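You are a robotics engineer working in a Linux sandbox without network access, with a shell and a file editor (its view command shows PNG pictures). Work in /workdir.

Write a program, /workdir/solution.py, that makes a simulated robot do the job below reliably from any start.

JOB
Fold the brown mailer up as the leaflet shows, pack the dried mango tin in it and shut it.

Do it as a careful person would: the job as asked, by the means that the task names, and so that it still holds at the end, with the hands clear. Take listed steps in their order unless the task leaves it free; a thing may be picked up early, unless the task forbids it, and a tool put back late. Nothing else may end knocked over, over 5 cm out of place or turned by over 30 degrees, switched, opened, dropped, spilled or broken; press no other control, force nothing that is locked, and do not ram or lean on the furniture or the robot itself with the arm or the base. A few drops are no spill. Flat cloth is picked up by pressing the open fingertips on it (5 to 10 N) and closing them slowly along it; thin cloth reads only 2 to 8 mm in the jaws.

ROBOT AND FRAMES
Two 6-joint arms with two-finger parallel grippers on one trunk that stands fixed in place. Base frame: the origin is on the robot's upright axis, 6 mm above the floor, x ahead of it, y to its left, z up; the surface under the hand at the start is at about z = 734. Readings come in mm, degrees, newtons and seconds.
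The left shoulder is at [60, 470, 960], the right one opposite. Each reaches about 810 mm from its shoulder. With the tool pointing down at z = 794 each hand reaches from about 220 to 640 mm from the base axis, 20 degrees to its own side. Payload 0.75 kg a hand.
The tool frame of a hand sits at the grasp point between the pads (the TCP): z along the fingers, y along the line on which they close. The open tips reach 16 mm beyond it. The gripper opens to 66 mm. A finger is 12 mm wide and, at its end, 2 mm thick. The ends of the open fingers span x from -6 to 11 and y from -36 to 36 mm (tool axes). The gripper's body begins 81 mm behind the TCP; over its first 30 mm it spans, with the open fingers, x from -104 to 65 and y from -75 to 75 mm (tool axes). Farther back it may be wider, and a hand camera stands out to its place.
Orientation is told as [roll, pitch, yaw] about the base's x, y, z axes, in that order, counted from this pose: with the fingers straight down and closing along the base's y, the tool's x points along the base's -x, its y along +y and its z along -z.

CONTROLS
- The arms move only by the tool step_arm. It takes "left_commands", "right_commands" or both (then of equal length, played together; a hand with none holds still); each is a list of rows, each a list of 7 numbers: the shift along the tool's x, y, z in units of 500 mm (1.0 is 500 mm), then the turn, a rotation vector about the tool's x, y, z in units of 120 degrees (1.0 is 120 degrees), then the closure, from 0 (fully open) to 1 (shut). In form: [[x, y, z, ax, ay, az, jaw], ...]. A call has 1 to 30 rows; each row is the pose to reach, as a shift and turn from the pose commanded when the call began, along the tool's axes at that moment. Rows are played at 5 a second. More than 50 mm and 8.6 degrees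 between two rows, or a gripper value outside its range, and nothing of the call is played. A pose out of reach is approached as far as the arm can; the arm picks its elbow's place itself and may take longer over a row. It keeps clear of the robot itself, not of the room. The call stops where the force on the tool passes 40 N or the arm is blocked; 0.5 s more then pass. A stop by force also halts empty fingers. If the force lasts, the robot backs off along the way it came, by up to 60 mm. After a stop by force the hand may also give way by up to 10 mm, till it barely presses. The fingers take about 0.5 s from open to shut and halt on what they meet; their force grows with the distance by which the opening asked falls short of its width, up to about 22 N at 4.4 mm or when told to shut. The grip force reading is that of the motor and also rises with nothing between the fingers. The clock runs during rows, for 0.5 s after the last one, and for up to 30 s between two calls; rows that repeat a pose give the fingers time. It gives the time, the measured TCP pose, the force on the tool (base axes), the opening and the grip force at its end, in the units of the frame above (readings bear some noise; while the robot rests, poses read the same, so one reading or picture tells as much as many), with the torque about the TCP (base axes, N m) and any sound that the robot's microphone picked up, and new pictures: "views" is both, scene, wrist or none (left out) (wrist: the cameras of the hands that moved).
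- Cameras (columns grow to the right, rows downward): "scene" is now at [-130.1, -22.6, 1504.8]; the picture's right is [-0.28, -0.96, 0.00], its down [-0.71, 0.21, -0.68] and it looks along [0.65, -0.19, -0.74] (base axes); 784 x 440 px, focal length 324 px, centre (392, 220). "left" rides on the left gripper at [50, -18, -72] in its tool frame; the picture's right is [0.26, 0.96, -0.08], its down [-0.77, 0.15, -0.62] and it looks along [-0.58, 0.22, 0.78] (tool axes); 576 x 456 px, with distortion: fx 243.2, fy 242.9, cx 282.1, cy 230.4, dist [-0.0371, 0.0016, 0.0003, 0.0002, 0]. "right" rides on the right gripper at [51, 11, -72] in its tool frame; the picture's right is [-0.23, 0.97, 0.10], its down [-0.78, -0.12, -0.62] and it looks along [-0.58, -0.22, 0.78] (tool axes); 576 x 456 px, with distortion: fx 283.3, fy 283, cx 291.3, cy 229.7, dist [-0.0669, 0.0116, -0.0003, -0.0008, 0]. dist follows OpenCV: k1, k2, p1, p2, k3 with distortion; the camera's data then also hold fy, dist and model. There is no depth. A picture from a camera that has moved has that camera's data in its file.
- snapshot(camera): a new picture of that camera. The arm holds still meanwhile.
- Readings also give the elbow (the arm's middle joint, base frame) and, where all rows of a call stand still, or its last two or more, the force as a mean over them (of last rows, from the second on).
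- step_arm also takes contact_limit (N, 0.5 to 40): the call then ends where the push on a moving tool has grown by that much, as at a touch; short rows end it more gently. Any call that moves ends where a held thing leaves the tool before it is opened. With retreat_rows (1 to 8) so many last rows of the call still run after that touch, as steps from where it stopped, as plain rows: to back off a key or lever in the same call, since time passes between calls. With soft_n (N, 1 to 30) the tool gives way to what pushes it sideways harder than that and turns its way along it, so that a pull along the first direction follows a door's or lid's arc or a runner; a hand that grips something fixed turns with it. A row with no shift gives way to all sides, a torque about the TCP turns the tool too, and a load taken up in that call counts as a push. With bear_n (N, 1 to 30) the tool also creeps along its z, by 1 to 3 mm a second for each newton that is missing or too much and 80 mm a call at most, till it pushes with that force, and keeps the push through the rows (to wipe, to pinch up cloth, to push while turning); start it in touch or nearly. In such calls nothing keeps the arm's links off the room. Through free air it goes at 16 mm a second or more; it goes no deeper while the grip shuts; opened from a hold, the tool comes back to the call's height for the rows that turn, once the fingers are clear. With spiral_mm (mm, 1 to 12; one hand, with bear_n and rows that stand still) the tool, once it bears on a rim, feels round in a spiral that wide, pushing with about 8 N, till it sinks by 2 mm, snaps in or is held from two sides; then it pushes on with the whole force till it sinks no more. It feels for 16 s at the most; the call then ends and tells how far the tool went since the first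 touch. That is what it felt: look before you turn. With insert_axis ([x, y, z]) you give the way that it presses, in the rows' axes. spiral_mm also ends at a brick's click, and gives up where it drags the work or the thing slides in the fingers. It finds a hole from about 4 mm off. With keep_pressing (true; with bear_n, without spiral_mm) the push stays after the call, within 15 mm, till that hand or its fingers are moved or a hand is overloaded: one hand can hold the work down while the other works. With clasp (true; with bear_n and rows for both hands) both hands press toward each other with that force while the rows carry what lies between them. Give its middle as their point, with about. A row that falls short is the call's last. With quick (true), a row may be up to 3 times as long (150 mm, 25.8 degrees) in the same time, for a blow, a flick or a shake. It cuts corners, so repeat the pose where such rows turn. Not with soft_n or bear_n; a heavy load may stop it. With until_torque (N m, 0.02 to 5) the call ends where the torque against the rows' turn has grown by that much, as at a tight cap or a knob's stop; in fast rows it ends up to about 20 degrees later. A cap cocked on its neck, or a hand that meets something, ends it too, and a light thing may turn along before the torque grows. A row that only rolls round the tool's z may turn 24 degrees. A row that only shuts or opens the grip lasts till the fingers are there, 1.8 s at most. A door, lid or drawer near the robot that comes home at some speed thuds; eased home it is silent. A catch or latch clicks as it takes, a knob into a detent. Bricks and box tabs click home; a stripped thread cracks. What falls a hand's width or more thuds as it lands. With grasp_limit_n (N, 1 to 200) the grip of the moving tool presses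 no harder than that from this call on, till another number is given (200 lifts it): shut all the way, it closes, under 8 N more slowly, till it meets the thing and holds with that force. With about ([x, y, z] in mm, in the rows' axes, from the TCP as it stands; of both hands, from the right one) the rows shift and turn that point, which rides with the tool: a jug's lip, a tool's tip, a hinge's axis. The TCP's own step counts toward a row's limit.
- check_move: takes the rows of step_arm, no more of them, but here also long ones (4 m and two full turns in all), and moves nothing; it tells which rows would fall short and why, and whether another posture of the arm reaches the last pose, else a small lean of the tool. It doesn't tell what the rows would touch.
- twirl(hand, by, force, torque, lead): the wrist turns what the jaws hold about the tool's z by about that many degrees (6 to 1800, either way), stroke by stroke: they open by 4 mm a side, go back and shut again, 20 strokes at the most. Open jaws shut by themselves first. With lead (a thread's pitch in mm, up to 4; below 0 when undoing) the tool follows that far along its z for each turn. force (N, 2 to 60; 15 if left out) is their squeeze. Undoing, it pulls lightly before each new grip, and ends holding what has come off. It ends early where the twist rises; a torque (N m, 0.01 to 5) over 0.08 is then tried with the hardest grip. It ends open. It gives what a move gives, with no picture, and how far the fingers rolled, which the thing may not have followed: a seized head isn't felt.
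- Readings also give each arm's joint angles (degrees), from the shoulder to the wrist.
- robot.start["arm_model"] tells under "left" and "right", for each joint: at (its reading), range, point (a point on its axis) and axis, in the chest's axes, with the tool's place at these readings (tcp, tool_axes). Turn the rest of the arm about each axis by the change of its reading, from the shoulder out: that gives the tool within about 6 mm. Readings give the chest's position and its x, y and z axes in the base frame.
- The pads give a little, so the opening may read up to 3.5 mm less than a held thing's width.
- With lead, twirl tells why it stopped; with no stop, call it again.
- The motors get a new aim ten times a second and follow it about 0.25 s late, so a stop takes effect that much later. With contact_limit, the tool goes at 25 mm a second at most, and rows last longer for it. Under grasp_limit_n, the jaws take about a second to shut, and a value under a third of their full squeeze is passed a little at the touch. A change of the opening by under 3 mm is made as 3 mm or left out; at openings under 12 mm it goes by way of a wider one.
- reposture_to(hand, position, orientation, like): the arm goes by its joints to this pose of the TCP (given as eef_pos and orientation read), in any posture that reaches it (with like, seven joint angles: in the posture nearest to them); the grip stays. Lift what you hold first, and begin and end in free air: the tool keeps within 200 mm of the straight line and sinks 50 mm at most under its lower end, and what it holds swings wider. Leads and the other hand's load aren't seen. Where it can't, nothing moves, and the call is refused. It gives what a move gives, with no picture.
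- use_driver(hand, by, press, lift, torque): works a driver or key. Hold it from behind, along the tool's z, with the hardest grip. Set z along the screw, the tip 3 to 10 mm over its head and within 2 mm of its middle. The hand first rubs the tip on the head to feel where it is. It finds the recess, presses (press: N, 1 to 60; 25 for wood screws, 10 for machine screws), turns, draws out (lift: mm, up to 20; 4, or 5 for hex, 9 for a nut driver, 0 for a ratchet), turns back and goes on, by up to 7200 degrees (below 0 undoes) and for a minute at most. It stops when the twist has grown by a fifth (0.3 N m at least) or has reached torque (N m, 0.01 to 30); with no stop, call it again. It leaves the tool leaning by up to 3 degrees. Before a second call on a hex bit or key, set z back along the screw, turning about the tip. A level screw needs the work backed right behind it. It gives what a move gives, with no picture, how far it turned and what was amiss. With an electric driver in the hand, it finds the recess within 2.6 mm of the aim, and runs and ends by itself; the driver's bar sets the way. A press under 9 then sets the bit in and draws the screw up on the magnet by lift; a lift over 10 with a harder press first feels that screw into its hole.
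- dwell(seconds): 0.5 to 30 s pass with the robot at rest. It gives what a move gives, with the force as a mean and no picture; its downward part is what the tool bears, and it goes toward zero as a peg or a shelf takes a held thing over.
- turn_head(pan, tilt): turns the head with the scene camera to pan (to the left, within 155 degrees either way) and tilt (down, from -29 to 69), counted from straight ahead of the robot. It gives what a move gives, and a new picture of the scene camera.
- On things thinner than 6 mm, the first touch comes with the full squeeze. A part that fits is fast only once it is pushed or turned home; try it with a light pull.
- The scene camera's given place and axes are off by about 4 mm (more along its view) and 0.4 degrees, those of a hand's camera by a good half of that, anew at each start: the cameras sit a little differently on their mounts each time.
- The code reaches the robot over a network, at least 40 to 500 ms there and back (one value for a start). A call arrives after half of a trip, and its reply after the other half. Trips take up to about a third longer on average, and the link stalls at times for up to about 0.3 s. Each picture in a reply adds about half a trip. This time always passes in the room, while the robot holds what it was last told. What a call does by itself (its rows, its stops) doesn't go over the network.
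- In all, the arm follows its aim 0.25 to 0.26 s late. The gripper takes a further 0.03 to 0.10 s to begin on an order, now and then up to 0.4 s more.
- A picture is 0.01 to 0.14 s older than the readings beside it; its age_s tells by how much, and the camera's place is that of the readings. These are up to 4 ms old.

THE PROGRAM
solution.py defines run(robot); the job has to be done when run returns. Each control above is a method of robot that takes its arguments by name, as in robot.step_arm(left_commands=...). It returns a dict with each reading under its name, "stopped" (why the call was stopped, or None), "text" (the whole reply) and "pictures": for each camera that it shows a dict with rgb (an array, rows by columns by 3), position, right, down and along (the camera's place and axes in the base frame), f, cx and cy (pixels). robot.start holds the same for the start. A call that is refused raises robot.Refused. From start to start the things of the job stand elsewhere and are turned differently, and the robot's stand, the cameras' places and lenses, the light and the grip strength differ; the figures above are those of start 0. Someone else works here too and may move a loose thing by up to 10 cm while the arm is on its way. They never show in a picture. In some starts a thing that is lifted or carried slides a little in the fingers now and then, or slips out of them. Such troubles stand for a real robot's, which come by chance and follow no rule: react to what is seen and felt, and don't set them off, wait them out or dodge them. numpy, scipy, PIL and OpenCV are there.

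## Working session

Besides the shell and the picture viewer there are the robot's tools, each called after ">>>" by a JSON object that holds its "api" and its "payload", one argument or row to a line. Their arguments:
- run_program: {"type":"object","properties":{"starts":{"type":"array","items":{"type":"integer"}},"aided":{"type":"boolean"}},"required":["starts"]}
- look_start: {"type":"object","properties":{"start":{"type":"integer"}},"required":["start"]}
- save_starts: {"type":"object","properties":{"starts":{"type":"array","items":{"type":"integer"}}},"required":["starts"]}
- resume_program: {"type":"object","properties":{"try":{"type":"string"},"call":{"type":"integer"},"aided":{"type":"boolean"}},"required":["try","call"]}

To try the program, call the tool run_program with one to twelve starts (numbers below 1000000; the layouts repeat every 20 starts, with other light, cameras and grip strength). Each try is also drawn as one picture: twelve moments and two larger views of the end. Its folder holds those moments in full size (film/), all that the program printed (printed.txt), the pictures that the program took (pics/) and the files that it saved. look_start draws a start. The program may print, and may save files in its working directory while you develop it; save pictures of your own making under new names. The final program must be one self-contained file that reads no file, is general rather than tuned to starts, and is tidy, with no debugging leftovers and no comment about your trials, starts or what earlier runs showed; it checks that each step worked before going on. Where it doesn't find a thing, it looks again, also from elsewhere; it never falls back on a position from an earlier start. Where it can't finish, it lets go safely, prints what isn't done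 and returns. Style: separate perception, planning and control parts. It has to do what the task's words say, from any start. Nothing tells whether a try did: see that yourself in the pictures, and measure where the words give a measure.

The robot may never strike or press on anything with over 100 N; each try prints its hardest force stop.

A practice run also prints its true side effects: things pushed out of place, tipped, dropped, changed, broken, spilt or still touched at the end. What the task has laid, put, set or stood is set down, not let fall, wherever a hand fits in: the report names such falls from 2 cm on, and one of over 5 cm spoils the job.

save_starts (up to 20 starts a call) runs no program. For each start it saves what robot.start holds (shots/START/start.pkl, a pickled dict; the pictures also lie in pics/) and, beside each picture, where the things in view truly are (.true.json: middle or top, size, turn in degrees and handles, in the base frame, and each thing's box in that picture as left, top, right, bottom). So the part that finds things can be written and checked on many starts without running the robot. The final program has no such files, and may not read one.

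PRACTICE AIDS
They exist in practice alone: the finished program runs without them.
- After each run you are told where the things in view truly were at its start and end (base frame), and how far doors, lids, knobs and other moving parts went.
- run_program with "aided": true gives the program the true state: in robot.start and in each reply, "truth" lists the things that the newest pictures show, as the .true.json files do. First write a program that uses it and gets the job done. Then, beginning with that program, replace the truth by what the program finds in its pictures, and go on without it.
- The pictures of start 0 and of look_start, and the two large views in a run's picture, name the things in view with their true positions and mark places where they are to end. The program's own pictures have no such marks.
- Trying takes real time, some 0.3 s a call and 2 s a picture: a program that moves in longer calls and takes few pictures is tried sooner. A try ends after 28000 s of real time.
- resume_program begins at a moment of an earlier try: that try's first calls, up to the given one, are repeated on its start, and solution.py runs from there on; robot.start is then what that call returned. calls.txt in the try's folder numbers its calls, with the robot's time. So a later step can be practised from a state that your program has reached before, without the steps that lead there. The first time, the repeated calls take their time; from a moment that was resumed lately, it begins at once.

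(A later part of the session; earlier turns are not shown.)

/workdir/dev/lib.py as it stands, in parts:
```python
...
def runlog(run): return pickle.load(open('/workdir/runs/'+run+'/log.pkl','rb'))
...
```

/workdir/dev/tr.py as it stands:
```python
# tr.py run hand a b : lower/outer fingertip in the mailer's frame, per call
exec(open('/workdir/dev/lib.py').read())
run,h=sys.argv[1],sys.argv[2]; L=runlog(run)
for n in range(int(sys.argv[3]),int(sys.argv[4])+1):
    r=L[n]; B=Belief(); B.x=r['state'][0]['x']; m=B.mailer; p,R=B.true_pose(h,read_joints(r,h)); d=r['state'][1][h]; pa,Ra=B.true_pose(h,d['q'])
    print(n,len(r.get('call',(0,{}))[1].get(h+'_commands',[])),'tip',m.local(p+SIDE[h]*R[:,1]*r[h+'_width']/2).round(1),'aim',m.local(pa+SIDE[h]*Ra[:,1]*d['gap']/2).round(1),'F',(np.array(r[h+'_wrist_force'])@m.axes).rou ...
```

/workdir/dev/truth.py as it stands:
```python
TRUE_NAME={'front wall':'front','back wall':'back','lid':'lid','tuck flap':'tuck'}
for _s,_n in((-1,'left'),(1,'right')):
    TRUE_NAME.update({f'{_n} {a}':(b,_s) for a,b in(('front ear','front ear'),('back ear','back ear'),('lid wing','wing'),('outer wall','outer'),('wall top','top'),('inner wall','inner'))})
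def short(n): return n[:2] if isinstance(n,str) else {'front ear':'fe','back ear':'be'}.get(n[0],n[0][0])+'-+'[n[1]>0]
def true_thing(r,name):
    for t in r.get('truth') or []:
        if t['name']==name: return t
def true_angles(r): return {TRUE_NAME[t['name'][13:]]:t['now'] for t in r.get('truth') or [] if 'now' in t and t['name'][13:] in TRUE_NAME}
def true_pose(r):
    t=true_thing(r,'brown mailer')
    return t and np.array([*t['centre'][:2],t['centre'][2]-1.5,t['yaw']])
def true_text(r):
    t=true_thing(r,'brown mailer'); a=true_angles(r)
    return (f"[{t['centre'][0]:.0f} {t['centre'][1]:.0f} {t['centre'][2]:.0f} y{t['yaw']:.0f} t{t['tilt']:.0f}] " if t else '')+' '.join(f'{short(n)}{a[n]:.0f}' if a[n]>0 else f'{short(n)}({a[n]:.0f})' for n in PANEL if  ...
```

```bash
cd /workdir && cat src/40_belief.py
```

```text
# ======================================================================================
# Perception: one Gaussian belief over the mailer and the errors of arms and cameras
# ======================================================================================
FIELD_NODES = grid([220, 400, 580], [-100, 80, 260, 440], [740, 920, 1100])
N_TOOL = 15 + 3 * len(FIELD_NODES) + 6


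def error_basis(hand, q):
    """How the true fingertip pose differs from the read one: a known part, and a matrix for the unknowns."""
    chain = Chain(hand, q)
    by_joint = np.hstack([chain.levers * RAD, chain.axes]).T
    shift = np.eye(6)[:, :3]
    by_stand = np.hstack([np.cross(np.eye(3), chain.tip - SHOULDER[hand]) * RAD, np.eye(3)]).T
    by_length = shift @ np.stack([chain.upper[:, 2], chain.fore[:, 2], chain.R[:, 2]], 1)
    field = unit(np.exp(-(norm(chain.tip * [1, SIDE[hand], 1] - FIELD_NODES, axis=1) / 200) ** 2))
    basis = np.hstack([by_joint * [.4, .15, .15, 1.6, 1.6, 2.5], by_stand * .15, by_length * 2, shift * 3,
                       np.kron(shift, field) * 2.8, np.diag([.9, .9, .9, .3, .3, .3])])
    wrist_load = -np.cross(chain.axes[4], chain.R @ [-.059, 0, .76])[2]
    return -.45 * wrist_load * by_joint[:, 4], basis


class Belief:
    def __init__(self):
        sizes = [('mailer', N_MAILER), ('scene', 6)] + [(hand, N_TOOL) for hand in HANDS]
        sizes += [((hand, 'mount'), 6) for hand in HANDS]
        ends = np.cumsum([size for _, size in sizes])
        self.part = {name: np.arange(end - size, end) for (name, size), end in zip(sizes, ends)}
        self.x, self.P = np.zeros(ends[-1]), np.eye(ends[-1])
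        self.last_tip = {hand: np.zeros(3) for hand in HANDS}
        self.site = self.tin = self.tin_at_tray = self.tin_aloft = None

    @property
    def mailer(self):
        return Mailer(self.x)

    def tin_frame(self):
        """The middle of the tin's bottom and its axes, on the table, at the tray or in a hand; None if unknown."""
        if self.tin is not None:
            return Pose(np.r_[self.tin[:2], self.x[2]], about(Z, self.tin[2]))
        if self.tin_at_tray is not None:
            middle, axes = tin_frames(self.tin_at_tray)
            return in_world(Pose(middle - axes[:, 2] * TIN[2] / 2, axes), self.mailer)
        return self.tin_aloft

    def twin(self):
        other = copy(self)
        other.x, other.P = self.x.copy(), self.P.copy()
        return other

    def reset(self, index, value, spread):
        self.x[index] = value
        self.P[index, :] = self.P[:, index] = 0
        self.P[index, index] = np.square(spread)

    def expect(self, angles, spread):
        """These creases have been worked on and should now stand about so."""
        self.reset([crease(name) for name in angles], list(angles.values()), spread)

    def loosen(self, shift, yaw, bend=0):
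        """The mailer may have slid by about this much, and creases that are bent may have given."""
        spreads = np.r_[shift, shift, 0, yaw, bend * np.clip(abs(self.x[4:N_MAILER]) / 10, .1, 1)]
        self.P[:N_MAILER, :N_MAILER] += np.diag(spreads ** 2)

    def arm_error(self, hand, q):
        known, basis = error_basis(hand, q)
        return known + basis @ self.x[self.part[hand]]

    def true_pose(self, hand, q):
        chain, error = Chain(hand, q), self.arm_error(hand, q)
        return chain.tip + error[:3], turn(error[3:]) @ chain.R

    def arrive(self, hand, q):
        """The part of an arm's error that holds only nearby fades as the hand travels."""
        tip, local = Chain(hand, q).tip, self.part[hand][-6:]
        kept = .9 * np.exp(-.5 * (norm(tip - self.last_tip[hand]) / 60) ** 2)
        self.last_tip[hand] = tip
        self.x[local] *= kept
        self.P[local, :] *= kept
        self.P[:, local] *= kept
        self.P[local, local] += 1 - kept ** 2

    def camera_error(self, name, position, q):
        """The shift and turn of a camera as a known part plus a matrix times x, and the point of turning."""
        matrix = np.zeros((6, len(self.x)))
        if name == 'scene':
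            matrix[:, self.part[name]] = np.diag([5, 5, 5, .45, .45, .45])
            return np.zeros(6), matrix, position
        chain = Chain(name, q)
        known, matrix[:, self.part[name]] = error_basis(name, q)
        lever = np.cross(chain.R.T, chain.tip - position).T * RAD
        matrix[:, self.part[name, 'mount']] = np.block([[chain.R * 2.6, lever * .25], [0 * chain.R, chain.R * .25]])
        return known, matrix, chain.tip

    def absorb(self, H, information, pull):
        """Take in a measurement of H @ x, given by its information matrix and the pull of its residuals."""
        PH = self.P @ H.T
        gain = PH @ np.linalg.inv(np.eye(len(H)) + information @ H @ PH)
        self.x += gain @ pull
        self.P -= gain @ information @ PH.T
        self.P = (self.P + self.P.T) / 2

    def touch(self, hand, q, height):
        """The fingertips are known to be this high over the table."""
        self.arrive(hand, q)
        H = np.zeros((1, len(self.x)))
        H[0, 2], H[0, self.part[hand]] = -1, error_basis(hand, q)[1][2]
        miss = height - (self.true_pose(hand, q)[0][2] - self.x[2])
        self.absorb(H, np.eye(1), np.array([miss]))


def sample(image, pixels):
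    pixels = np.clip(pixels, -9, 9999).astype(np.float32).reshape((-1,) + pixels.shape[-2:])
    return cv2.remap(image, pixels[..., 0], pixels[..., 1], cv2.INTER_LINEAR, borderMode=cv2.BORDER_REPLICATE)


def slopes(image, blur):
    image = cv2.GaussianBlur(image, (0, 0), blur)
    return np.dstack([cv2.Sobel(image, -1, 1, 0), cv2.Sobel(image, -1, 0, 1)]) / 8


def steepness(slope, normals):
    across = np.maximum(dot(slope, normals), 0)
    return np.tanh(across) * (across ** 2 / (dot(slope, slope) + 1e-6)) ** 2


class View:
    """One picture, its camera as the belief corrects it, and what of the robot may be in the way."""

    def __init__(self, name, reply, belief):
        self.name, self.data = name, reply['pictures'][name]
        self.rgb = self.data['rgb'].astype(np.float32)
        self.size = np.array(self.rgb.shape[1::-1])
        self.white = np.percentile(self.rgb[::4, ::4, :2].mean(2), 97)
        self.logs, self.fields = np.log(self.rgb + .15 * self.white), {}
        red, green, blue = cv2.split(self.logs)
        self.cues = {'redness': red - green, 'warmth': red - blue, 'lightness': (red + green) / 2}
        joints = {hand: read_joints(reply, hand) for hand in HANDS}
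        self.known, self.matrix, self.pivot = belief.camera_error(name, np.array(self.data['position']),
                                                                  joints.get(name))
        self.correct(self.known + self.matrix @ belief.x)
        self.solids = [(np.zeros(3), np.eye(3), DECK)]
        if tin := belief.tin_frame():
            self.solids.append((tin.p, tin.R, TIN_BOX + [[-6], [6]]))
        for hand, q in joints.items():
            boxes, chain = hand_boxes(hand, reply[hand + '_width']), Chain(hand, q)
            boxes = boxes[:8] + [[-2], [2]] if hand == name else boxes + [[-4], [4]]
            self.solids.append((*belief.true_pose(hand, q), boxes))
            if hand != name:
                self.solids.append((chain.elbow, chain.fore, np.array([[[-35, -45, -30], [35, 45, 300]]])))

    def correct(self, error):
        R = turn(error[3:])
        self.eye = self.pivot + R @ (self.data['position'] - self.pivot) + error[:3]
        self.axes = R @ np.stack([self.data[key] for key in ('right', 'down', 'along')], 1)

    def project(self, points):
        data, local = self.data, (points - self.eye) @ self.axes
        depth = np.maximum(local[..., 2], .5 * norm(local[..., :2], axis=-1) + 1e-6)
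        x, y = local[..., 0] / depth, local[..., 1] / depth
        k1, k2, p1, p2, k3 = data.get('dist', np.zeros(5))
        r = x * x + y * y
        swell = 1 + r * (k1 + r * (k2 + r * k3)) + 2 * (p1 * y + p2 * x)
        return np.stack([(x * swell + p2 * r) * data['f'] + data['cx'],
                         (y * swell + p1 * r) * data.get('fy', data['f']) + data['cy']], -1)

    def inside(self, pixels):
        return ((pixels > 3) & (pixels < self.size - 4)).all(-1)

    def sees(self, points):
        seen = self.inside(self.project(points))
        for p, R, boxes in self.solids:
            seen[seen] = ~box_hides((self.eye - p) @ R, (points[seen] - p) @ R, boxes)
        return seen

    def slope(self, cue, pixels, blur):
        """The gradient of a cue, scaled to the height of the step that would give it."""
        if (cue, blur) not in self.fields:
            self.fields[cue, blur] = slopes(self.cues[cue], blur) * 2.5 * np.hypot(blur, 1)
        return sample(self.fields[cue, blur], pixels).reshape(pixels.shape) * self.inside(pixels)[..., None]

    def card_edge(self, pixels, normals, rim, blur):
        """0 to 1: a fall in redness across the mailer's rim, a change in lightness across its other edges."""
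        fall, change = self.slope('redness', pixels, blur) / -.10, self.slope('lightness', pixels, blur) / .15
        return steepness(np.where(rim[..., None], fall, change * np.sign(dot(change, normals))[..., None]), normals)

    def orange_edge(self, points, along, blur):
        """0 to 1: how clearly the tin's orange ends at these points, lying to the left of the directions along."""
        pixels = self.project(points)
        normals = unit(self.project(points + along) - pixels)[..., ::-1] * [1, -1]
        return steepness(self.slope('warmth', pixels, blur) / .3, normals)


class Edges:
    """The edges of the mailer that one view should show."""

    def __init__(self, view, mailer, chosen=slice(None)):
        panels = EDGE_PANEL[chosen]
        points, faces = mailer.locate(panels, EDGE_POINT[chosen]), mailer.R[panels][:, :, 2]
        outward = apply(mailer.R[panels], EDGE_NORMAL[chosen])
        along, rays = np.cross(faces, outward), unit(points - view.eye)
        aside = unit(np.cross(along, rays))
        aside *= np.sign(dot(aside, outward))[:, None]
        points = points + faces * np.sign(dot(faces, aside))[:, None] * CARD / 2
        seen = view.sees(points) & (abs(dot(along, rays)) < .95)
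        panels, points, along, aside, faces = (part[seen] for part in (panels, points, along, aside, faces))
        distance = norm(points - view.eye, axis=1)
        pixel = distance[:, None] / view.data['f']
        near, behind = mailer.cast(view.eye, unit(points + aside * .5 - view.eye))
        far, _ = mailer.cast(view.eye, unit(points + aside * (1.5 + 2 * pixel) - view.eye))
        rim = np.isinf(near) & np.isinf(far)
        step = np.isfinite(near) & (near > distance - 5) & (abs(dot(mailer.R[behind][:, :, 2], faces)) < .9)
        keep = rim | step
        self.panels, self.points, self.rim = panels[keep], points[keep], rim[keep]
        self.pixels = view.project(self.points)
        flow = view.project(self.points[:, None] + np.eye(3)) - self.pixels[:, None]
        self.normals = unit(np.einsum('ni,nij->nj', along[keep], flow))[:, ::-1] * [1, -1]
        self.normals *= np.sign(dot(self.normals, np.einsum('ni,nij->nj', aside[keep], flow)))[:, None]
        self.gain = apply(flow, self.normals)

    def jacobian(self, view, mailer):
        """How far each edge moves across itself, in pixels, with the mailer's state and the camera's error."""
        every = np.arange(len(PANELS))
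        axes, pivots = apply(mailer.R, AXES), mailer.locate(every, PIVOTS)
        axes[0] = Z
        bends = dot(np.cross(axes, self.points[:, None] - pivots), self.gain[:, None]) * MOVED_BY[self.panels]
        return (np.hstack([self.gain, bends * RAD]),
                -np.hstack([self.gain, np.cross(self.points - view.pivot, self.gain) * RAD]))

    def search(self, view, reach):
        """For each edge, where across it the picture's three best edges within reach lie, and their strength."""
        steps = np.arange(-reach.max() - 1, reach.max() + 1.1, .5 if reach.max() < 9 else 1)
        pixels = self.pixels[:, None] + steps[:, None] * self.normals[:, None]
        strength = view.card_edge(pixels, self.normals[:, None], self.rim[:, None], 1.)
        a, b, c = strength[:, :-2], strength[:, 1:-1], strength[:, 2:]
        places = steps[1:-1] + (steps[1] - steps[0]) * np.clip(.5 * (a - c) / np.minimum(a - 2 * b + c, -1e-9), -1, 1)
        peaks = b * ((b >= a) & (b > c) & (b > .3) & (abs(places) <= reach[:, None]))
        best = np.argsort(-peaks, 1)[:, :3]
        return np.take_along_axis(places, best, 1), np.take_along_axis(peaks, best, 1)


class Fit:
    """Brings the mailer's state and the cameras' errors into line with the pictures of one moment."""

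    def __init__(self, belief, views, angles):
        self.belief, self.views = belief.twin(), views
        self.H = np.vstack([np.eye(len(belief.x))[:N_MAILER]] + [view.matrix for view in views])
        self.suppose(angles, 6)
        self.y = self.prior.copy()
        self.information, self.quality = np.zeros_like(self.spread), 0.

    def suppose(self, angles, spread):
        belief = self.belief
        belief.expect(angles, spread)
        self.prior = self.H @ belief.x + np.concatenate([np.zeros(N_MAILER)] + [view.known for view in self.views])
        self.spread = self.H @ belief.P @ self.H.T

    def arrange(self):
        for view, error in zip(self.views, self.y[N_MAILER:].reshape(-1, 6)):
            view.correct(error)
        return Mailer(self.y)

    def slide(self, shifts, yaws, blur):
        """Move the mailer to the best of a grid of places."""
        mailer, moves = self.arrange(), grid(shifts, shifts, [0])
        scores = np.zeros((len(yaws), len(moves)))
        for view, (k, yaw) in product(self.views, enumerate(yaws)):
            edges = Edges(view, mailer.placed(*mailer.origin[:2], mailer.yaw + yaw), slice(None, None, 2))
            rim = edges.rim
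            if rim.any():
                pixels = view.project(edges.points[rim] + moves[:, None])
                width = max(1., round(blur * np.median(norm(edges.gain[rim], axis=1))))
                scores[k] += (view.card_edge(pixels, edges.normals[rim], rim[rim], width) - .15).sum(1)
        k, i = np.unravel_index(scores.argmax(), scores.shape)
        self.y[:4] += np.r_[moves[i], yaws[k]]
        return scores[k, i]

    def score(self, mailer):
        """Edges that the pictures show count for this state of the mailer, and those they lack against it."""
        total = 0.
        for view in self.views:
            edges = Edges(view, mailer)
            if len(edges.points):
                strength = edges.search(view, 1 + norm(edges.gain, axis=1))[1][:, 0]
                total += (strength - np.where(edges.rim, .45, .3)).sum()
        return total

    def scan(self, name):
        """Move a crease to another angle if the pictures clearly prefer that; the top of a side wall has two."""
        names = [('top', name[1]), ('inner', name[1])] if name[0] in ('top', 'inner') else [name]
        mailer, angles = self.arrange(), np.arange(-40 if PANELS[PANEL[name]].parent else 0, 115, 2.)
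        scores = [self.score(mailer.bent(dict.fromkeys(names, angle))) for angle in angles]
        best = angles[np.argmax(scores)]
        better = max(scores) > self.score(mailer) + 8
        if better:
            self.y[[crease(name) for name in names]] = best
            self.suppose(dict.fromkeys(names, best), 3)
            self.refine((.5, .2, 0, 0))
        return better

    def refine(self, scales=(1, .6, .35, .2, .1, 0, 0)):
        stiffness = np.linalg.inv(self.spread)
        for scale in scales:
            mailer, parts = self.arrange(), []
            for k, view in enumerate(self.views):
                edges = Edges(view, mailer)
                if len(edges.points):
                    J = np.zeros((len(edges.points), len(self.y)))
                    J[:, :N_MAILER], J[:, N_MAILER + 6 * k:N_MAILER + 6 * k + 6] = edges.jacobian(view, mailer)
                    noise = np.hypot(.4, np.where(edges.rim, .4, 1.) * norm(edges.gain, axis=1))
                    slack = scale * np.minimum(np.sqrt(dot(J @ self.spread, J)), 16)
                    parts.append((J, noise, slack, edges.rim, *edges.search(view, 2.5 * (slack + noise) + 1)))
            if not parts:
                return
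            J, noise, slack, rim, places, strength = (np.concatenate(part) for part in zip(*parts))
            step, rows = np.zeros(len(self.y)), np.arange(len(J))
            for narrowing in (1.5, 1, .7, .5, .4):
                width = 1.5 * noise + narrowing * slack
                fitness = strength / (1 + ((places - (J @ step)[:, None]) / width[:, None]) ** 2) ** 2
                pick = fitness.argmax(1)
                weight = fitness[rows, pick] * np.where(rim, .25, .1) / (noise ** 2 + (.1 * slack) ** 2)
                self.information = (J.T * weight) @ J
                step = np.linalg.solve(self.information + stiffness,
                                       (J.T * weight) @ places[rows, pick] - stiffness @ (self.y - self.prior))
            self.y += step
        found = fitness[rows, pick] > .12
        self.quality = found[rim].sum() / (rim.sum() + 5)
        self.arrange()

    def commit(self, belief):
        pull = (self.information + np.linalg.inv(self.spread)) @ (self.y - self.prior)
        belief.x, belief.P = self.belief.x, self.belief.P
        belief.absorb(self.H, self.information, pull)
```

```bash
cd /workdir && sed -n 1,75p src/45_find.py; grep -n "force on tool" -B3 -A6 runs/116_start130/printed.txt | cut -c1-250; grep -n "has been moved" -B4 -A3 runs/116_start133/printed.txt | cut -c1-200
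```

```text
# ======================================================================================
# Perception: finding things from scratch
# ======================================================================================
TABLE_HEIGHT = 740
CELL = 5
MAP_X, MAP_Y = np.arange(50, 1100, CELL), np.arange(-750, 800, CELL)
TIN, LABEL = np.array([120, 56, 34.]), np.array([102, 45, 34.])
TIN_RIM = np.vstack([grid(np.linspace(-.38, .38, 5), [-.5], [1]) @ about(Z, angle) for angle in (0, 90, 180, 270)])
TIN_RIM_ALONG = np.cross(Z, np.round(TIN_RIM * 1.1))
TIN_BOX = np.array([[[-.5, -.5, 0], [.5, .5, 1]]]) * TIN
LEAFLET = np.array([[(0, -210, -50), (195, 210, 130)], [(45, -210, 130), (150, 210, 270)]], float)
FINGER_EDGES = np.array([[(-13.6, 2.3, -25), (-4.85, 0, 0)], [(-4.85, 0, 0), (4.85, 0, 0)],
                         [(4.85, 2.5, 0), (9.9, 13.3, -25)]])


def grown(mask, radius):
    return cv2.dilate(np.uint8(mask), cv2.getStructuringElement(cv2.MORPH_ELLIPSE, (2 * radius + 1,) * 2)) > 0


def map_points(height):
    return grid(MAP_X, MAP_Y, [height]).reshape(len(MAP_X), len(MAP_Y), 3)


def read_map(table_map, points):
    cells = (points[..., 1::-1] - [MAP_Y[0], MAP_X[0]]) / CELL
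    return sample(table_map, np.atleast_2d(cells)).reshape(points.shape[:-1])


def from_above(view, height):
    """The picture's log colours on the map of the table, and which cells it shows."""
    points = map_points(height)
    return sample(view.logs, view.project(points)), view.sees(points.reshape(-1, 3)).reshape(points.shape[:2])


def find_fingers(view, belief, reply):
    """Learn where the camera sits on its hand from the outline of the open fingers."""
    hand, shares = view.name, np.linspace(.15, .85, 8)[:, None]
    edges = FINGER_EDGES + Y * reply[hand + '_width'] / 2
    edges = np.vstack([edges, edges * [1, -1, 1]])
    local = (edges[:, :1] + (edges[:, 1:] - edges[:, :1]) * shares).reshape(-1, 3)
    R = tool_axes(reply[hand + '_orientation'])
    points = reply[hand + '_eef_pos'] + (local + TIP) @ R.T
    view.correct(np.zeros(6))
    along = view.project(points + .01 * np.repeat(edges[:, 1] - edges[:, 0], 8, 0) @ R.T) - view.project(points)
    normals = unit(along)[:, ::-1] * [1, -1] * np.sign(local[:, 1:2])
    shift = np.zeros(3)
    for step, blur in ((2, 2.), (.5, 1.), (.15, 1.)):
        trials = shift + grid(*[np.arange(-4, 5) * step] * 3)
        rise = dot(sample(slopes(view.cues['lightness'], blur), view.project(points - (trials @ R.T)[:, None])), normals)
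        scores = np.tanh(rise * 5 * blur).mean(1) - .002 * dot(trials, trials) / 2.5 ** 2
        shift = trials[scores.argmax()]
    if scores.max() > .3:
        H = np.zeros((3, len(belief.x)))
        H[:, belief.part[hand, 'mount']] = R.T @ view.matrix[:3, belief.part[hand, 'mount']]
        belief.absorb(H, np.eye(3) / .5 ** 2, (shift - H @ belief.x) / .5 ** 2)
    return scores.max() > .3


def redder_than_table(view, height, margin):
    """A map that is 1 where the picture is clearly redder than the table, -1 on the table, 0 if unknown."""
    logs, seen = from_above(view, height)
    seen &= logs[..., 1] < max(view.logs[..., 1].max() - .05, np.median(logs[seen, 1]) + .1)
    redness = logs[..., 0] - logs[..., 1]
    ahead = seen & (norm(map_points(0) - [420, 0, 0], axis=-1) < 350)
    return np.clip((redness - np.percentile(redness[ahead], 25)) / margin - 1, -1, 1) * seen


def match_shape(scores, yaws, template):
    """The x, y and yaw at which a template, a function of points in its own frame, best fits a map."""
    window, best = grid(*[np.arange(-60, 61) * CELL] * 2, [0]).reshape(121, 121, 3), (-np.inf,)
    for yaw in yaws:
        fits = cv2.matchTemplate(np.float32(np.pad(scores, 60)), np.float32(template(window @ about(Z, yaw))),
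                                 cv2.TM_CCORR)
        row, column = np.unravel_index(fits.argmax(), fits.shape)
        best = max(best, (fits.max(), MAP_X[row], MAP_Y[column], yaw))
1-STEP #3 6s put the tin aside
2:Trying to put the tin aside: the tin has been moved.
3-#8 26s look q0.89 [354 133 731 y-65]  | [352 132 733 y-65 t0] 
4-  => [352 132 733 y-65 t0]  
5-STEP #8 26s put the tin aside
```

```bash
cd /workdir && sed -n 75,243p src/45_find.py; grep -n "stopped" -B3 -A6 runs/116_start130/printed.txt | cut -c1-250
```

```text
        best = max(best, (fits.max(), MAP_X[row], MAP_Y[column], yaw))
    return np.array(best[1:], float)


def find_blank(view, height):
    def template(points):
        shape = panel_at(points) < 255
        inner, outer = shape & grown(~shape, 5), ~shape & grown(shape, 5)
        return shape / shape.sum() + inner / inner.sum() - 2 * outer / outer.sum()

    return match_shape(redder_than_table(view, height, .08), range(-180, 180, 3), template)


def find_leaflet(view, height, table, blank, yaw):
    """The middle of the leaflet's lower edge, and the direction in which it leans back."""
    def template(points):
        back, aside = points[..., 0], abs(points[..., 1])
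        sheet = (back > 0) & (aside < LEAFLET[0, 1, 1])
        return sheet * (.3 + (back < 50)) - (~sheet & (abs(back) < 50) & (aside < 270))

    scores = np.where(blank, -1, redder_than_table(view, height, .05)) * table
    return match_shape(scores, yaw + np.arange(-24, 25, 2), template)


def on_table(place, height, points):
    """Where points of a thing lie that stands at place: x, y, yaw."""
    return points @ np.swapaxes(about(Z, place[..., 2]), -1, -2) + (place * [1, 1, 0] + Z * height)[..., None, :]


def tin_corners(place, height):
    return on_table(place, height, grid([-.5, .5], [-.5, .5], [0, 1]) * TIN)


def tin_scores(view, places, height, shown, blur):
    """How clearly the orange ends at the outline and at the label of a tin at each place, and how much of it shows."""
    feet, along = on_table(places, height, TIN_RIM * TIN * [1, 1, 0]), on_table(places * Z, 0, TIN_RIM_ALONG)
    averted = dot(view.eye - feet, np.cross(along, Z)) < 0
    outline = view.orange_edge(feet + Z * TIN[2] * averted[..., None], along, blur)
    label = view.orange_edge(on_table(places, height, TIN_RIM * LABEL), -along, blur)
    seen = read_map(shown, feet)
    return np.sqrt(dot(outline, seen) * dot(label, seen)) / (seen.sum(1) + 2), seen.mean(1)


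def orange_spots(view, height, allowed):
    """The places over allowed cells of the map where the picture is most orange."""
    rgb, cells = view.rgb / view.white, map_points(height + TIN[2] / 2)
    orange = 1.5 * rgb[..., 0] - .5 * rgb[..., 1] - 1.7 * rgb[..., 2]
    pixels, spots = view.project(cells), []
    strength = (sample(cv2.GaussianBlur(orange, (0, 0), 1), pixels) * view.inside(pixels) * allowed).ravel()
    cells, least = cells.reshape(-1, 3), max(.05, .3 * strength.max())
    while len(spots) < 3 and strength.max() > least:
        spots.append(cells[strength.argmax()] * [1, 1, 0])
        strength[norm((cells - spots[-1])[:, :2], axis=1) < 130] = 0
    return spots


def unhidden(view, mailer):
    """A map that is 1 where neither the robot nor the mailer would hide the top of the tin."""
    points = map_points(mailer.origin[2] + TIN[2])
    flat = points.reshape(-1, 3)
    seen = view.sees(flat)
    seen[seen] = mailer.cast(view.eye, unit(flat[seen] - view.eye))[0] > norm(flat[seen] - view.eye, axis=1)
    return np.float32(seen.reshape(points.shape[:2]))


def find_tin(views, mailer, allowed):
    """x, y and yaw of the tin, or None."""
    height, maps = mailer.origin[2], [unhidden(view, mailer) for view in views]
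    spots = [orange_spots(view, height, allowed & (shown > 0)) for view, shown in zip(views, maps)]

    def best_near(place, step, count):
        trials = place + grid(*[np.arange(-count, count + 1) * step] * 3) * [1, 1, 1.3]
        evidence, weight = 0, .3
        for view, shown in zip(views, maps):
            pixel = norm(place * [1, 1, 0] + Z * height - view.eye) / view.data['f']
            score, share = tin_scores(view, trials, height, shown, max(1., round(.6 * step / pixel)))
            share *= 3 / max(pixel, 1)
            evidence, weight = evidence + share * (score - .1), weight + share
        evidence *= read_map(np.float32(allowed), trials)
        best = evidence.argmax()
        return evidence[best] / weight[best], tuple(trials[best])

    found = [best_near(np.array(best_near(spot, 9, 7)[1]), 2.5, 4) for spot in sum(spots, [])]
    score, place = best_near(np.array(max(found)[1]), .7, 4) if found else (0, None)
    return np.array(place) if score > .17 else None


def tin_frames(poses):
    """The middle and axes of a tin whose lower end rests on the mailer's floor; a pose is u, v, yaw and pitch."""
    u, v, yaw, pitch = np.transpose(poses)
    height = CARD + (TIN[0] * abs(sin(pitch)) + TIN[2] * cos(pitch)) / 2
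    return np.stack([u, v, height], -1), about(Z, yaw) @ about(Y, pitch)


def label_scores(views, mailer, poses, step):
    """How well the tin's white label fits at each pose: the orange ends on all its sides."""
    middles, axes = tin_frames(poses)
    points = mailer.world(middles[:, None] + apply(axes[:, None], (TIN_RIM - Z / 2) * LABEL))
    along, total = apply(axes[:, None], -TIN_RIM_ALONG) @ mailer.axes.T, 0
    for view in views:
        pixel = norm(mailer.origin - view.eye) / view.data['f']
        sides = view.orange_edge(points, along, max(1., round(.4 * step / pixel)))
        total += np.sqrt(sides.reshape(len(poses), 2, 2, -1).mean(3).prod(1)).mean(1)
    return total / len(views)


def find_tin_at_tray(views, mailer):
    """The pose of the tin if it lies in the tray or leans on a side wall, else None."""
    poses = grid(np.arange(-160, 161, 8), np.arange(-32, 33, 8), np.arange(-24, 25, 12), np.arange(-70, 71, 10))
    poses = poses[(abs(poses[:, 0]) < 30) == (abs(poses[:, 3]) < 15)]
    poses = poses[np.argsort(-label_scores(views, mailer, poses, 8))[:30]]
    for step in (4, 2, 1):
        poses = (poses[:, None] + grid(*[[-step, 0, step]] * 4)).reshape(-1, 4)
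        poses = poses[np.argsort(-label_scores(views, mailer, poses, step))[:30]]
    return poses[0] if label_scores(views, mailer, poses[:1], 1) > .33 else None


def table_top(votes):
    """The turned rectangle of the map that holds the most votes, its far long side left open, and its yaw."""
    cells, best = map_points(0)[::2, ::2].reshape(-1, 3), (-np.inf,)
    for yaw in np.arange(-90, 90, 1.5):
        bins = np.int32((cells @ about(Z, yaw))[:, :2] / 10 + 150.5)
        table = np.bincount(bins @ [300, 1], votes[::2, ::2].ravel(), 300 * 300).reshape(300, 300)
        sums = np.cumsum(np.cumsum(table, 0), 1)
        sums = sums[50:] - sums[:-50]
        totals = sums - np.minimum.accumulate(sums, 1)
        front, left = np.unravel_index(totals.argmax(), totals.shape)
        best = max(best, (totals.max(), yaw, front + 1, sums[front, :left + 1].argmin() + 1, left + 1))
    _, yaw, front, right, left = best
    bins = map_points(0) @ about(Z, yaw) / 10 + 150.5
    return (bins[..., 0] >= front) & (bins[..., 1] >= right) & (bins[..., 1] < left), yaw


class Site:
    """Where the table top is, and where the leaflet stands on it."""

    def __init__(self, views, mailer):
        height = mailer.origin[2]
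        blank = panel_at(mailer.local(map_points(height))) < 255
        votes = sum(self.table_votes(view, height, blank) * (1 if view.name == 'scene' else .3) for view in views)
        near = norm(map_points(0) - [250, 0, 0], axis=-1) < 650
        table, yaw = table_top((np.where(blank, 0, votes) - .02) * near)
        self.leaflet = find_leaflet(next(view for view in views if view.name == 'scene'), height, table, blank, yaw)
        inner, outer = (cv2.distanceTransform(np.uint8(part), cv2.DIST_L2, 5) for part in (table, ~table))
        self.depth = np.clip(inner - outer, -200, 200) * CELL
        self.free = table & near & (self.from_leaflet(map_points(0), 0) > 20) & (MAP_X[:, None] < 700)

    @staticmethod
    def table_votes(view, height, blank):
        """1 where the map has the tint of the table round the blank, -1 where not, 0 in glare or hidden."""
        logs, seen = from_above(view, height)
        logs = cv2.GaussianBlur(logs, (0, 0), 1)
        tint, ring = logs[..., ::2] - logs[..., 1:2], seen & grown(blank, 16) & ~grown(blank, 3)
        if ring.sum() < 200:
            return 0
        ring &= tint[..., 0] < np.percentile(tint[ring, 0], 60)
        unlike = norm((tint - np.median(tint[ring], 0)) / [.09, .12], axis=-1)
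        light = logs[..., 1] - np.median(logs[ring, 1])
        votes = np.clip(3 - 3 * np.maximum(unlike, -light / .6), -1, 1)
        return np.where(light > .05, np.maximum(votes, 0), votes) * seen

    def inland(self, points):
        """How far points lie inside the table's edge."""
        return read_map(self.depth, points)

    def from_leaflet(self, points, height):
        return box_distance((points - np.r_[self.leaflet[:2], height]) @ about(Z, self.leaflet[2]), LEAFLET)


19-STEP #54 144s raise the front and back walls
20-#57 155s look q0.86 [392 68 743 y-175] ba4 li8 tu69 | [393 72 745 y-175 t0] ba3 li9 tu68
21-#68 194s look q0.83 [396 69 743 y-175] fr139 ba104 li12 tu69 fe-(-12) fe+(-10) | [393 72 745 y-175 t0] fr141 ba105 li11 tu66 fe-(-9) fe+(-9)
22:   ! 70 stopped in row 11 (right hand): the force on the tool passed its limit at 40 N (the readings are from after the stop); the commanded pose is now the measured one
23:Trying to raise the front and back walls: the move was stopped in row 11 (right hand): the force on the tool passed its limit at 40 N (the readings are from after the stop); the commanded pose is now the measured one.
24-#74 212s look q0.81 [396 99 743 y-176] fr85 ba76 li(-7) tu54 fe-(-6) be-(-4) fe+(-9) be+(-4) | [397 102 745 y-175 t0] fr86 ba74 li(-4) tu52 fe-(-7) fe+(-7)
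25-  => [397 102 745 y-175 t0] fr86 ba74 li(-4) tu52 fe-(-7) fe+(-7) 
26-STEP #74 212s turn the tray to face the robot
27-#76 235s look q0.77 [396 100 743 y-176] fr85 ba76 li(-7) tu53 fe-(-6) be-(-4) fe+(-7) be+(-4) | [397 102 745 y-175 t0] fr86 ba74 li(-4) tu52 fe-(-7) fe+(-7)
28-#82 251s look q0.88 [419 3 743 y-93] fr86 ba73 li(-8) tu54 fe-(-6) be-(-2) fe+(-7) be+(-3) | [420 7 745 y-92 t0] tu52 fe-(-7) fe+(-7)
29-  => [420 7 745 y-92 t0] tu52 fe-(-7) fe+(-7) 
```

```bash
cd /workdir && python3 - <<'E'
exec(open('/workdir/dev/lib.py').read())
L=runlog('116_start133')
for n in range(0,10):
    r=L[n]; t=[x for x in r.get('truth',[]) if 'tin' in x['name']]
    print(n,r.get('call',('',))[0],t and (t[0]['middle'],t[0].get('turn')),r['state'][0]['tin'] if 'state' in r else None)
E
python3 dev/tr.py 116_start130 right 66 73; python3 dev/tr.py 116_start130 left 66 73
```

```text
66 30 tip [ 15.  102.2 140.9] aim [ 14.  101.9 141.6] F [5. 5. 1.] q5 46 [393 71 746 y-175 t1] fr141 ba55 li30 tu68 fe-(-12) fe+(-12)
67 24 tip [17.9 50.7 46.3] aim [14.  58.5 39.5] F [3. 8. 8.] q5 41 [393 72 745 y-175 t0] fr141 ba104 li12 tu68 fe-(-9) fe+(-9)
68 1 tip [21.8 49.3 47.1] aim [18.6 57.7 40.1] F [4. 7. 8.] q5 41 [393 72 745 y-175 t0] fr141 ba105 li11 tu66 fe-(-9) fe+(-9)
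69 12 tip [23.8 33.5 27.4] aim [24.  30.6 29.3] F [ 9. 15. 11.] q5 39 [394 74 745 y-175 t0] fr141 ba134 li(-24) tu54 fe-(-10) fe+(-10)
70 17 tip [21.9 29.2 25.5] aim [21.9 29.7 24.8] F [3. 6. 6.] q5 39 [396 76 745 y-175 t0] fr146 ba139 li(-23) tu29 fe-(-21) be-(-9) fe+(-21) be+(-9)
71 0 tip [18.6 30.  28.3] aim [21.9 29.7 24.8] F [1. 2. 2.] q5 39 [398 91 745 y-175 t0] fr87 ba113 li(-4) tu51 fe-(-7) fe+(-7)
72 9 tip [16.4 85.5 56.1] aim [19.1 88.1 48. ] F [-6. -4. -4.] q5 41 [397 104 745 y-176 t0] fr100 ba82 li(-4) tu52 fe-(-7) fe+(-7)
73 19 tip [ 15.1 217.4 178.2] aim [ 13.1 219.  172.3] F [ 6.  2. -0.] q5 52 [397 102 745 y-175 t0] fr86 ba74 li(-4) tu52 fe-(-7) fe+(-7)
66 0 tip [ 27.1 -25.   31.2] aim [ 24.  -30.6  29.3] F [-0. -1.  7.] q5 41 [393 71 746 y-175 t1] fr141 ba55 li30 tu68 fe-(-12) fe+(-12)
67 0 tip [ 26.6 -25.7  31. ] aim [ 24.  -30.6  29.3] F [-0. -3.  8.] q5 41 [393 72 745 y-175 t0] fr141 ba104 li12 tu68 fe-(-9) fe+(-9)
68 1 tip [ 30.9 -22.8  31.5] aim [ 28.3 -27.7  29.9] F [ 0. -1.  7.] q5 41 [393 72 745 y-175 t0] fr141 ba105 li11 tu66 fe-(-9) fe+(-9)
69 0 tip [ 28.1 -24.7  31.5] aim [ 28.3 -27.7  29.9] F [-0. -5.  9.] q5 41 [394 74 745 y-175 t0] fr141 ba134 li(-24) tu54 fe-(-10) fe+(-10)
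70 17 tip [ 15.1 -24.4  28.3] aim [ 15.1 -24.6  28. ] F [ 1. -3.  5.] q5 41 [396 76 745 y-175 t0] fr146 ba139 li(-23) tu29 fe-(-21) be-(-9) fe+(-21) be+(-9)
71 8 tip [ 14.5 -79.   54.6] aim [ 15.9 -82.5  47.9] F [-4.  4. -5.] q5 43 [398 91 745 y-175 t0] fr87 ba113 li(-4) tu51 fe-(-7) fe+(-7)
72 0 tip [ 13.8 -79.4  55.2] aim [ 15.9 -82.5  47.9] F [-4.  3. -4.] q5 43 [397 104 745 y-176 t0] fr100 ba82 li(-4) tu52 fe-(-7) fe+(-7)
73 19 tip [ -19.  -176.2  179.4] aim [ -21.4 -176.5  172.3] F [-0.  0. -4.] q5 58 [397 102 745 y-175 t0] fr86 ba74 li(-4) tu52 fe-(-7) fe+(-7)Traceback (most recent call last):
  File "<stdin>", line 5, in <module>
KeyError: 'middle'
```

```bash
cd /workdir && cat > dev/tintrace.py <<'E'
exec(open('/workdir/dev/lib.py').read())
L=runlog(sys.argv[1]); last=None
for n in range(int(sys.argv[2]),int(sys.argv[3])+1):
    r=L[n]; t=[x for x in r.get('truth',[]) if 'tin' in x['name']]
    b=r['state'][0]['tin'] if 'state' in r else None
    print(n,r.get('call',('',))[0],t and {k:v for k,v in t[0].items() if k in('middle','position','centre','turn','turned','turn_deg','middle_mm')},b if b is None else b.round())
E
python3 - <<'E'
exec(open('/workdir/dev/lib.py').read())
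L=runlog('116_start133')
print([x for x in L[3]['truth'] if 'tin' in x['name']])
E
cat dev/lib.py | head -60; cat src/60_control.py
```

```text
[{'name': 'dried mango tin', 'centre': [464.0, -266.0, 749.0], 'size': [120.0, 56.0, 34.0], 'yaw': 21.0, 'tilt': 0, 'foot_top_z': [732.0, 766.0]}]
# loads the sources for offline work
import glob,pickle,json,sys,os,time
for _f in sorted(glob.glob('/workdir/src/*.py')): exec(compile(open(_f).read(),_f,'exec'))
np.set_printoptions(suppress=True,precision=2,linewidth=200)
exec(open('/workdir/dev/truth.py').read())
def overlay(view,mailer,scale=1):
    im=np.clip(view.rgb[...,::-1]*230/view.white,0,255).astype('u1').copy(); e=Edges(view,mailer)
    im=cv2.resize(im,None,fx=scale,fy=scale,interpolation=cv2.INTER_CUBIC)
    for p,r in zip(e.pixels,e.rim): cv2.circle(im,tuple(np.round((p+.5)*scale-.5).astype(int)),1,(255,0,0) if r else (0,0,255),-1)
    return im if view.name=='scene' else im[::-1,::-1].copy()
def tile(ims,cols,out='/tmp/m.png',scale=1,names=None):
    ims=[cv2.resize(i,None,fx=scale,fy=scale,interpolation=cv2.INTER_AREA) for i in ims]
    H=max(i.shape[0] for i in ims);W=max(i.shape[1] for i in ims); M=np.zeros((-(-len(ims)//cols)*H,cols*W,3),'u1')
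    for k,i in enumerate(ims):
        if names: cv2.putText(i,str(names[k]),(3,14),0,.5,(0,0,255),1)
        M[k//cols*H:k//cols*H+i.shape[0],k%cols*W:k%cols*W+i.shape[1]]=i
    cv2.imwrite(out,M)
def shot(i):
    s=pickle.load(open(f'/workdir/shots/{i}/start.pkl','rb')); t=json.load(open(f'/workdir/shots/{i}/pics/000_scene.true.json'))
    s['truth']=t if isinstance(t,list) else t['things']; return s
def loadpic(f):
    p=json.load(open(f[:-4]+'.json')); p={k:(np.array(v) if isinstance(v,list) else v) for k,v in p.items()}
    p['rgb']=cv2.imread(f)[...,::-1].copy(); return p
@lru_cache(4)
def runlog(run): return pickle.load(open('/workdir/runs/'+run+'/log.pkl','rb'))
def reply(run,n):
    d='/workdir/runs/'+run; L=runlog(run); r=dict(L[n]); r['pictures']={c:loadpic(sorted(glob.glob(f'{d}/pics/*_{c}.png'),key=lambda f:int(os.path.basename(f).split('_')[0]))[-sum(c in L[k]['pics'] for k in L if k>=n)]) for c in r['pics']}; return r
def job_at(run,n):
    """the job as it was after call n had been dealt with"""
    g={}; src=open('/workdir/dev/harness.py').read(); i=src.index('def restore'); k=src.index('def run')
    from copy import deepcopy; globals()['deepcopy']=deepcopy; exec(src[i:k],globals())
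    r=reply(run,n)
    class R: start=r
    j=Job(R); restore(j,pickle.load(open('/workdir/runs/'+run+'/log.pkl','rb')),n); return j
exec(open('/workdir/dev/truth.py').read())
def clearance(hand,pose,mailer,skip=()):
    """nearest card to fingers and to body; pose in the mailer's frame"""
    own=mailer.unplaced(); k=np.r_[FACE_PANEL,EDGE_PANEL]; pts=own.locate(k,np.vstack([FACE_POINT,EDGE_POINT]))
    keep=~np.isin(k,[PANEL[n] for n in skip])&(pts[:,2]>6); k=k[keep]; q=(pts[keep]-pose.p)@pose.R; B=hand_boxes(hand,round(pose.gap)); out=''
    for name,b in (('fing',B[:8]),('body',B[8:])):
        d=box_distance(q,b); i=d.argmin(); out+=f' {name} {d[i]:.0f} {short(list(PANEL)[k[i]])}'
    return out
def topdown(j,r,states=(),step=2.):
    v=View('scene',r,j.belief); h=j.belief.x[2]; xs,ys=np.arange(900,100,-step),np.arange(600,-600,-step)
    P=grid(xs,ys,[h]).reshape(len(xs),len(ys),3); im=np.clip(sample(np.float32(v.rgb),v.project(P))[...,::-1]*230/v.white,0,255).astype('u1').copy()
    S=j.belief.site; im[abs(S.inland(P))<1.5]=(0,0,255); im[abs(S.from_leaflet(P,h)-1)<1.2]=(255,0,255)
    for k,st in enumerate(states):
        for p in st.locate(EDGE_PANEL,EDGE_POINT): cv2.circle(im,(int((600-p[1])/step),int((900-p[0])/step)),1,[(255,0,0),(0,140,0),(0,200,255)][k%3],-1)
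    return im
# ======================================================================================
# Control
# ======================================================================================
JOINT_STIFFNESS = np.array([60, 275, 275, 78, 110, 10.4]) * 1000 * RAD
JOINT_SAG = np.array([0, -1.18, -.12, 0, 0, 0])
JOINT_FRICTION = np.array([.08, .85, .33, .2, .2, .2])
FIRM_PUSH = 17.5
ROWS_PER_CALL, ROW_TURN = 30, 5.6


def tool_axes(orientation):
    return Rotation.from_euler('xyz', orientation, degrees=True).as_matrix() * [-1, 1, -1]


def read_joints(reply, hand):
    return np.delete(np.array(reply[hand + '_joint angles'], float), 2)


def blend(a, b, share):
    return Pose(a.p + (b.p - a.p) * share, turn(turn_between(a.R, b.R) * share) @ a.R,
                a.gap + (b.gap - a.gap) * share, a.push + (b.push - a.push) * share)


class Drive:
    """Turns the wanted joint angles of one soft arm into the rows that bring it there."""

    def __init__(self, hand, reply):
        self.hand, self.gap = hand, float(reply[hand + '_width'])
        self.anchor(reply)
        self.assume(self.q + .8 * JOINT_SAG)

    def assume(self, q):
        """Note that the robot's own aim is the pose of these joint angles."""
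        chain = Chain(self.hand, q)
        self.sent = chain.tcp, chain.R

    def anchor(self, reply):
        self.q, self.push = read_joints(reply, self.hand), np.zeros(3)
        self.sense = self.load = np.zeros(6)
        self.sent = np.array(reply[self.hand + '_eef_pos'], float), tool_axes(reply[self.hand + '_orientation'])

    def realign(self, reply):
        """In free air the arm rests where it is wanted; if not, the robot holds another aim than the one sent."""
        q = read_joints(reply, self.hand)
        wanted, found = Chain(self.hand, self.q), Chain(self.hand, q)
        astray = norm(found.tip - wanted.tip) > 9 or norm(turn_between(wanted.R, found.R)) > 2.5
        if astray:
            self.q = q
            self.assume(q + JOINT_SAG + JOINT_FRICTION * self.sense)
        return astray

    def rows(self, steps):
        """Each joint is told to go farther by its sag, its share of the push and, unless it bears firmly, its friction."""
        (p, R), rows = self.sent, []
        for q, self.gap, self.push in steps:
            load = Chain(self.hand, q).levers @ self.push / JOINT_STIFFNESS
            self.sense = np.clip(self.sense + (q + load - self.q - self.load) / .06, -1, 1)
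            self.sense *= norm(self.push) < FIRM_PUSH
            self.q, self.load = q, load
            self.assume(q + JOINT_SAG + JOINT_FRICTION * self.sense + load)
            rows.append(np.r_[(self.sent[0] - p) @ R / 500, turn_between(R, self.sent[1]) @ R / 120,
                              np.clip(1 - self.gap / OPEN, 0, 1)].tolist())
        return rows


class Arms:
    """Moves the true fingertips, as the belief places them."""

    def __init__(self, robot, belief):
        self.robot, self.belief, self.reply = robot, belief, robot.start
        self.drives = {hand: Drive(hand, robot.start) for hand in HANDS}
        self.clicks = 0

    def aim(self, hand):
        drive = self.drives[hand]
        return Pose(*self.belief.true_pose(hand, drive.q), drive.gap, drive.push)

    def actual(self, hand):
        return Pose(*self.belief.true_pose(hand, read_joints(self.reply, hand)), self.reply[hand + '_width'])

    def joints(self, hand, pose, near=None):
        """The joint readings at which the hand truly has this pose."""
        p, R = pose.p, pose.R
        for _ in range(3):
            q, spare = solve_joints(hand, p, R)
            if near is not None:
                q = min(q, flipped_wrist(q), key=lambda option: abs(option - near).sum())
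            error = self.belief.arm_error(hand, q)
            p, R = pose.p - error[:3], turn(-error[3:]) @ pose.R
        if spare < 0:
            raise Setback(f'out of reach of the {hand} arm')
        return q

    def move(self, paths, stride=30, twist=ROW_TURN, **options):
        """Go through poses on straight lines, the hands in step; stride and twist are per row."""
        poses = {hand: self.aim(hand) for hand in paths}
        joints = {hand: self.drives[hand].q for hand in paths}
        steps = {hand: [] for hand in paths}
        for k in range(max(map(len, paths.values()))):
            legs = {hand: (poses[hand], path[min(k, len(path) - 1)]) for hand, path in paths.items()}
            count = 1 + int(max(max(norm(b.p - a.p) / stride, norm(turn_between(a.R, b.R)) / twist,
                                    norm(b.push - a.push) / 4, abs(b.gap - a.gap) / 20)
                                for a, b in legs.values()))
            for (hand, (a, b)), i in product(legs.items(), range(count)):
                poses[hand] = pose = blend(a, b, (i + 1) / count)
                joints[hand] = self.joints(hand, pose, joints[hand])
                steps[hand].append((joints[hand], pose.gap, pose.push))
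        self.play(steps, **options)

    def swing(self, routes, retries=2):
        """Go through free air by the joints; a route lists joint angles with openings."""
        steps = {hand: [] for hand in routes}
        for hand, route in routes.items():
            q, gap = self.drives[hand].q, self.drives[hand].gap
            for goal, goal_gap in route:
                links = [Chain(hand, q + (goal - q) * share) for share in np.linspace(0, 1, 9)]
                count = 1 + int(8 * max(max(norm(b.tcp - a.tcp) / 32, norm(turn_between(a.R, b.R)) / ROW_TURN,
                                            abs(goal - q).max() / 120) for a, b in zip(links, links[1:])))
                steps[hand] += [(q + (goal - q) * share, gap + (goal_gap - gap) * share, np.zeros(3))
                                for share in np.arange(1, count + 1) / count]
                q, gap = goal, goal_gap
        self.play(steps)
        astray = {hand: route[-1:] for hand, route in routes.items() if self.drives[hand].realign(self.reply)}
        if astray and not retries:
            raise Setback('an arm does not arrive')
        if astray:
            self.swing(astray, retries - 1)

    def bears(self, hand):
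        """Whether something holds the fingertips up from where the motors would take them."""
        drive = self.drives[hand]
        return Chain(hand, read_joints(self.reply, hand)).tip[2] - Chain(hand, drive.q + drive.load).tip[2] > 2.5

    def land(self, poses):
        """Lower the fingertips till they bear on what lies at these poses, and learn their height from it."""
        depths = dict.fromkeys(poses, 4)
        while max(depths.values()) < 20:
            self.move({hand: [shifted(pose, -depths[hand] * Z)] for hand, pose in poses.items()}, stride=9)
            floating = [hand for hand in poses if not self.bears(hand)]
            if not floating:
                for hand, pose in poses.items():
                    if self.actual(hand).p[2] > pose.p[2] + 10:
                        raise Setback(f'the {hand} hand came down on something')
                for hand, height in [(hand, pose.p[2] - self.belief.x[2]) for hand, pose in poses.items()]:
                    self.belief.touch(hand, read_joints(self.reply, hand), height)
                return
            depths.update({hand: depths[hand] + 3 for hand in floating})
        raise Setback('the fingers found nothing to bear on')

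    def pictures(self):
        self.play({hand: [(drive.q, drive.gap, drive.push)] for hand, drive in self.drives.items()}, views='both')
        return self.reply

    def play(self, steps, pause=0, laden=False, **options):
        """Send the steps in as few calls as may be, and carry on where a call ends early for a harmless reason."""
        length = max(map(len, steps.values())) + pause
        steps = {hand: rows + rows[-1:] * (length - len(rows)) for hand, rows in steps.items()}
        first = 0
        while first < length:
            for hand, rows in steps.items():
                options[hand + '_commands'] = copy(self.drives[hand]).rows(rows[first:first + ROWS_PER_CALL])
            try:
                self.reply = self.robot.step_arm(**options)
            except self.robot.Refused as refusal:
                raise Setback(f'a move was refused ({refusal})') from refusal
            self.clicks += str(self.reply.get('heard')).count('click')
            reason = self.reply['stopped']
            short = re.search(r'out of reach.*?row (\d+).*?(?:short by ([\d.]+) mm|$)', self.reply['text'], re.M)
            last = re.search(r'row (\d+)', reason) if reason else short
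            played = int(last.group(1)) if last else ROWS_PER_CALL
            for hand, rows in steps.items():
                self.drives[hand].rows(rows[first:first + played])
            wanted = {hand: (drive.q, drive.gap, drive.push) for hand, drive in self.drives.items()}
            for hand in HANDS if reason else ():
                self.drives[hand].anchor(self.reply)
            first += played
            if reason and 'left the tool' in reason and not laden:
                self.play({hand: [(self.drives[hand].q * (1 - share) + q * share, gap, push * share) for share in (.25, .5, .75, 1)]
                           for hand, (q, gap, push) in wanted.items()})
            elif reason or short and float(short.group(2) or 99) > 9:
                raise Setback(f'the move was {reason or "out of reach"}')
```

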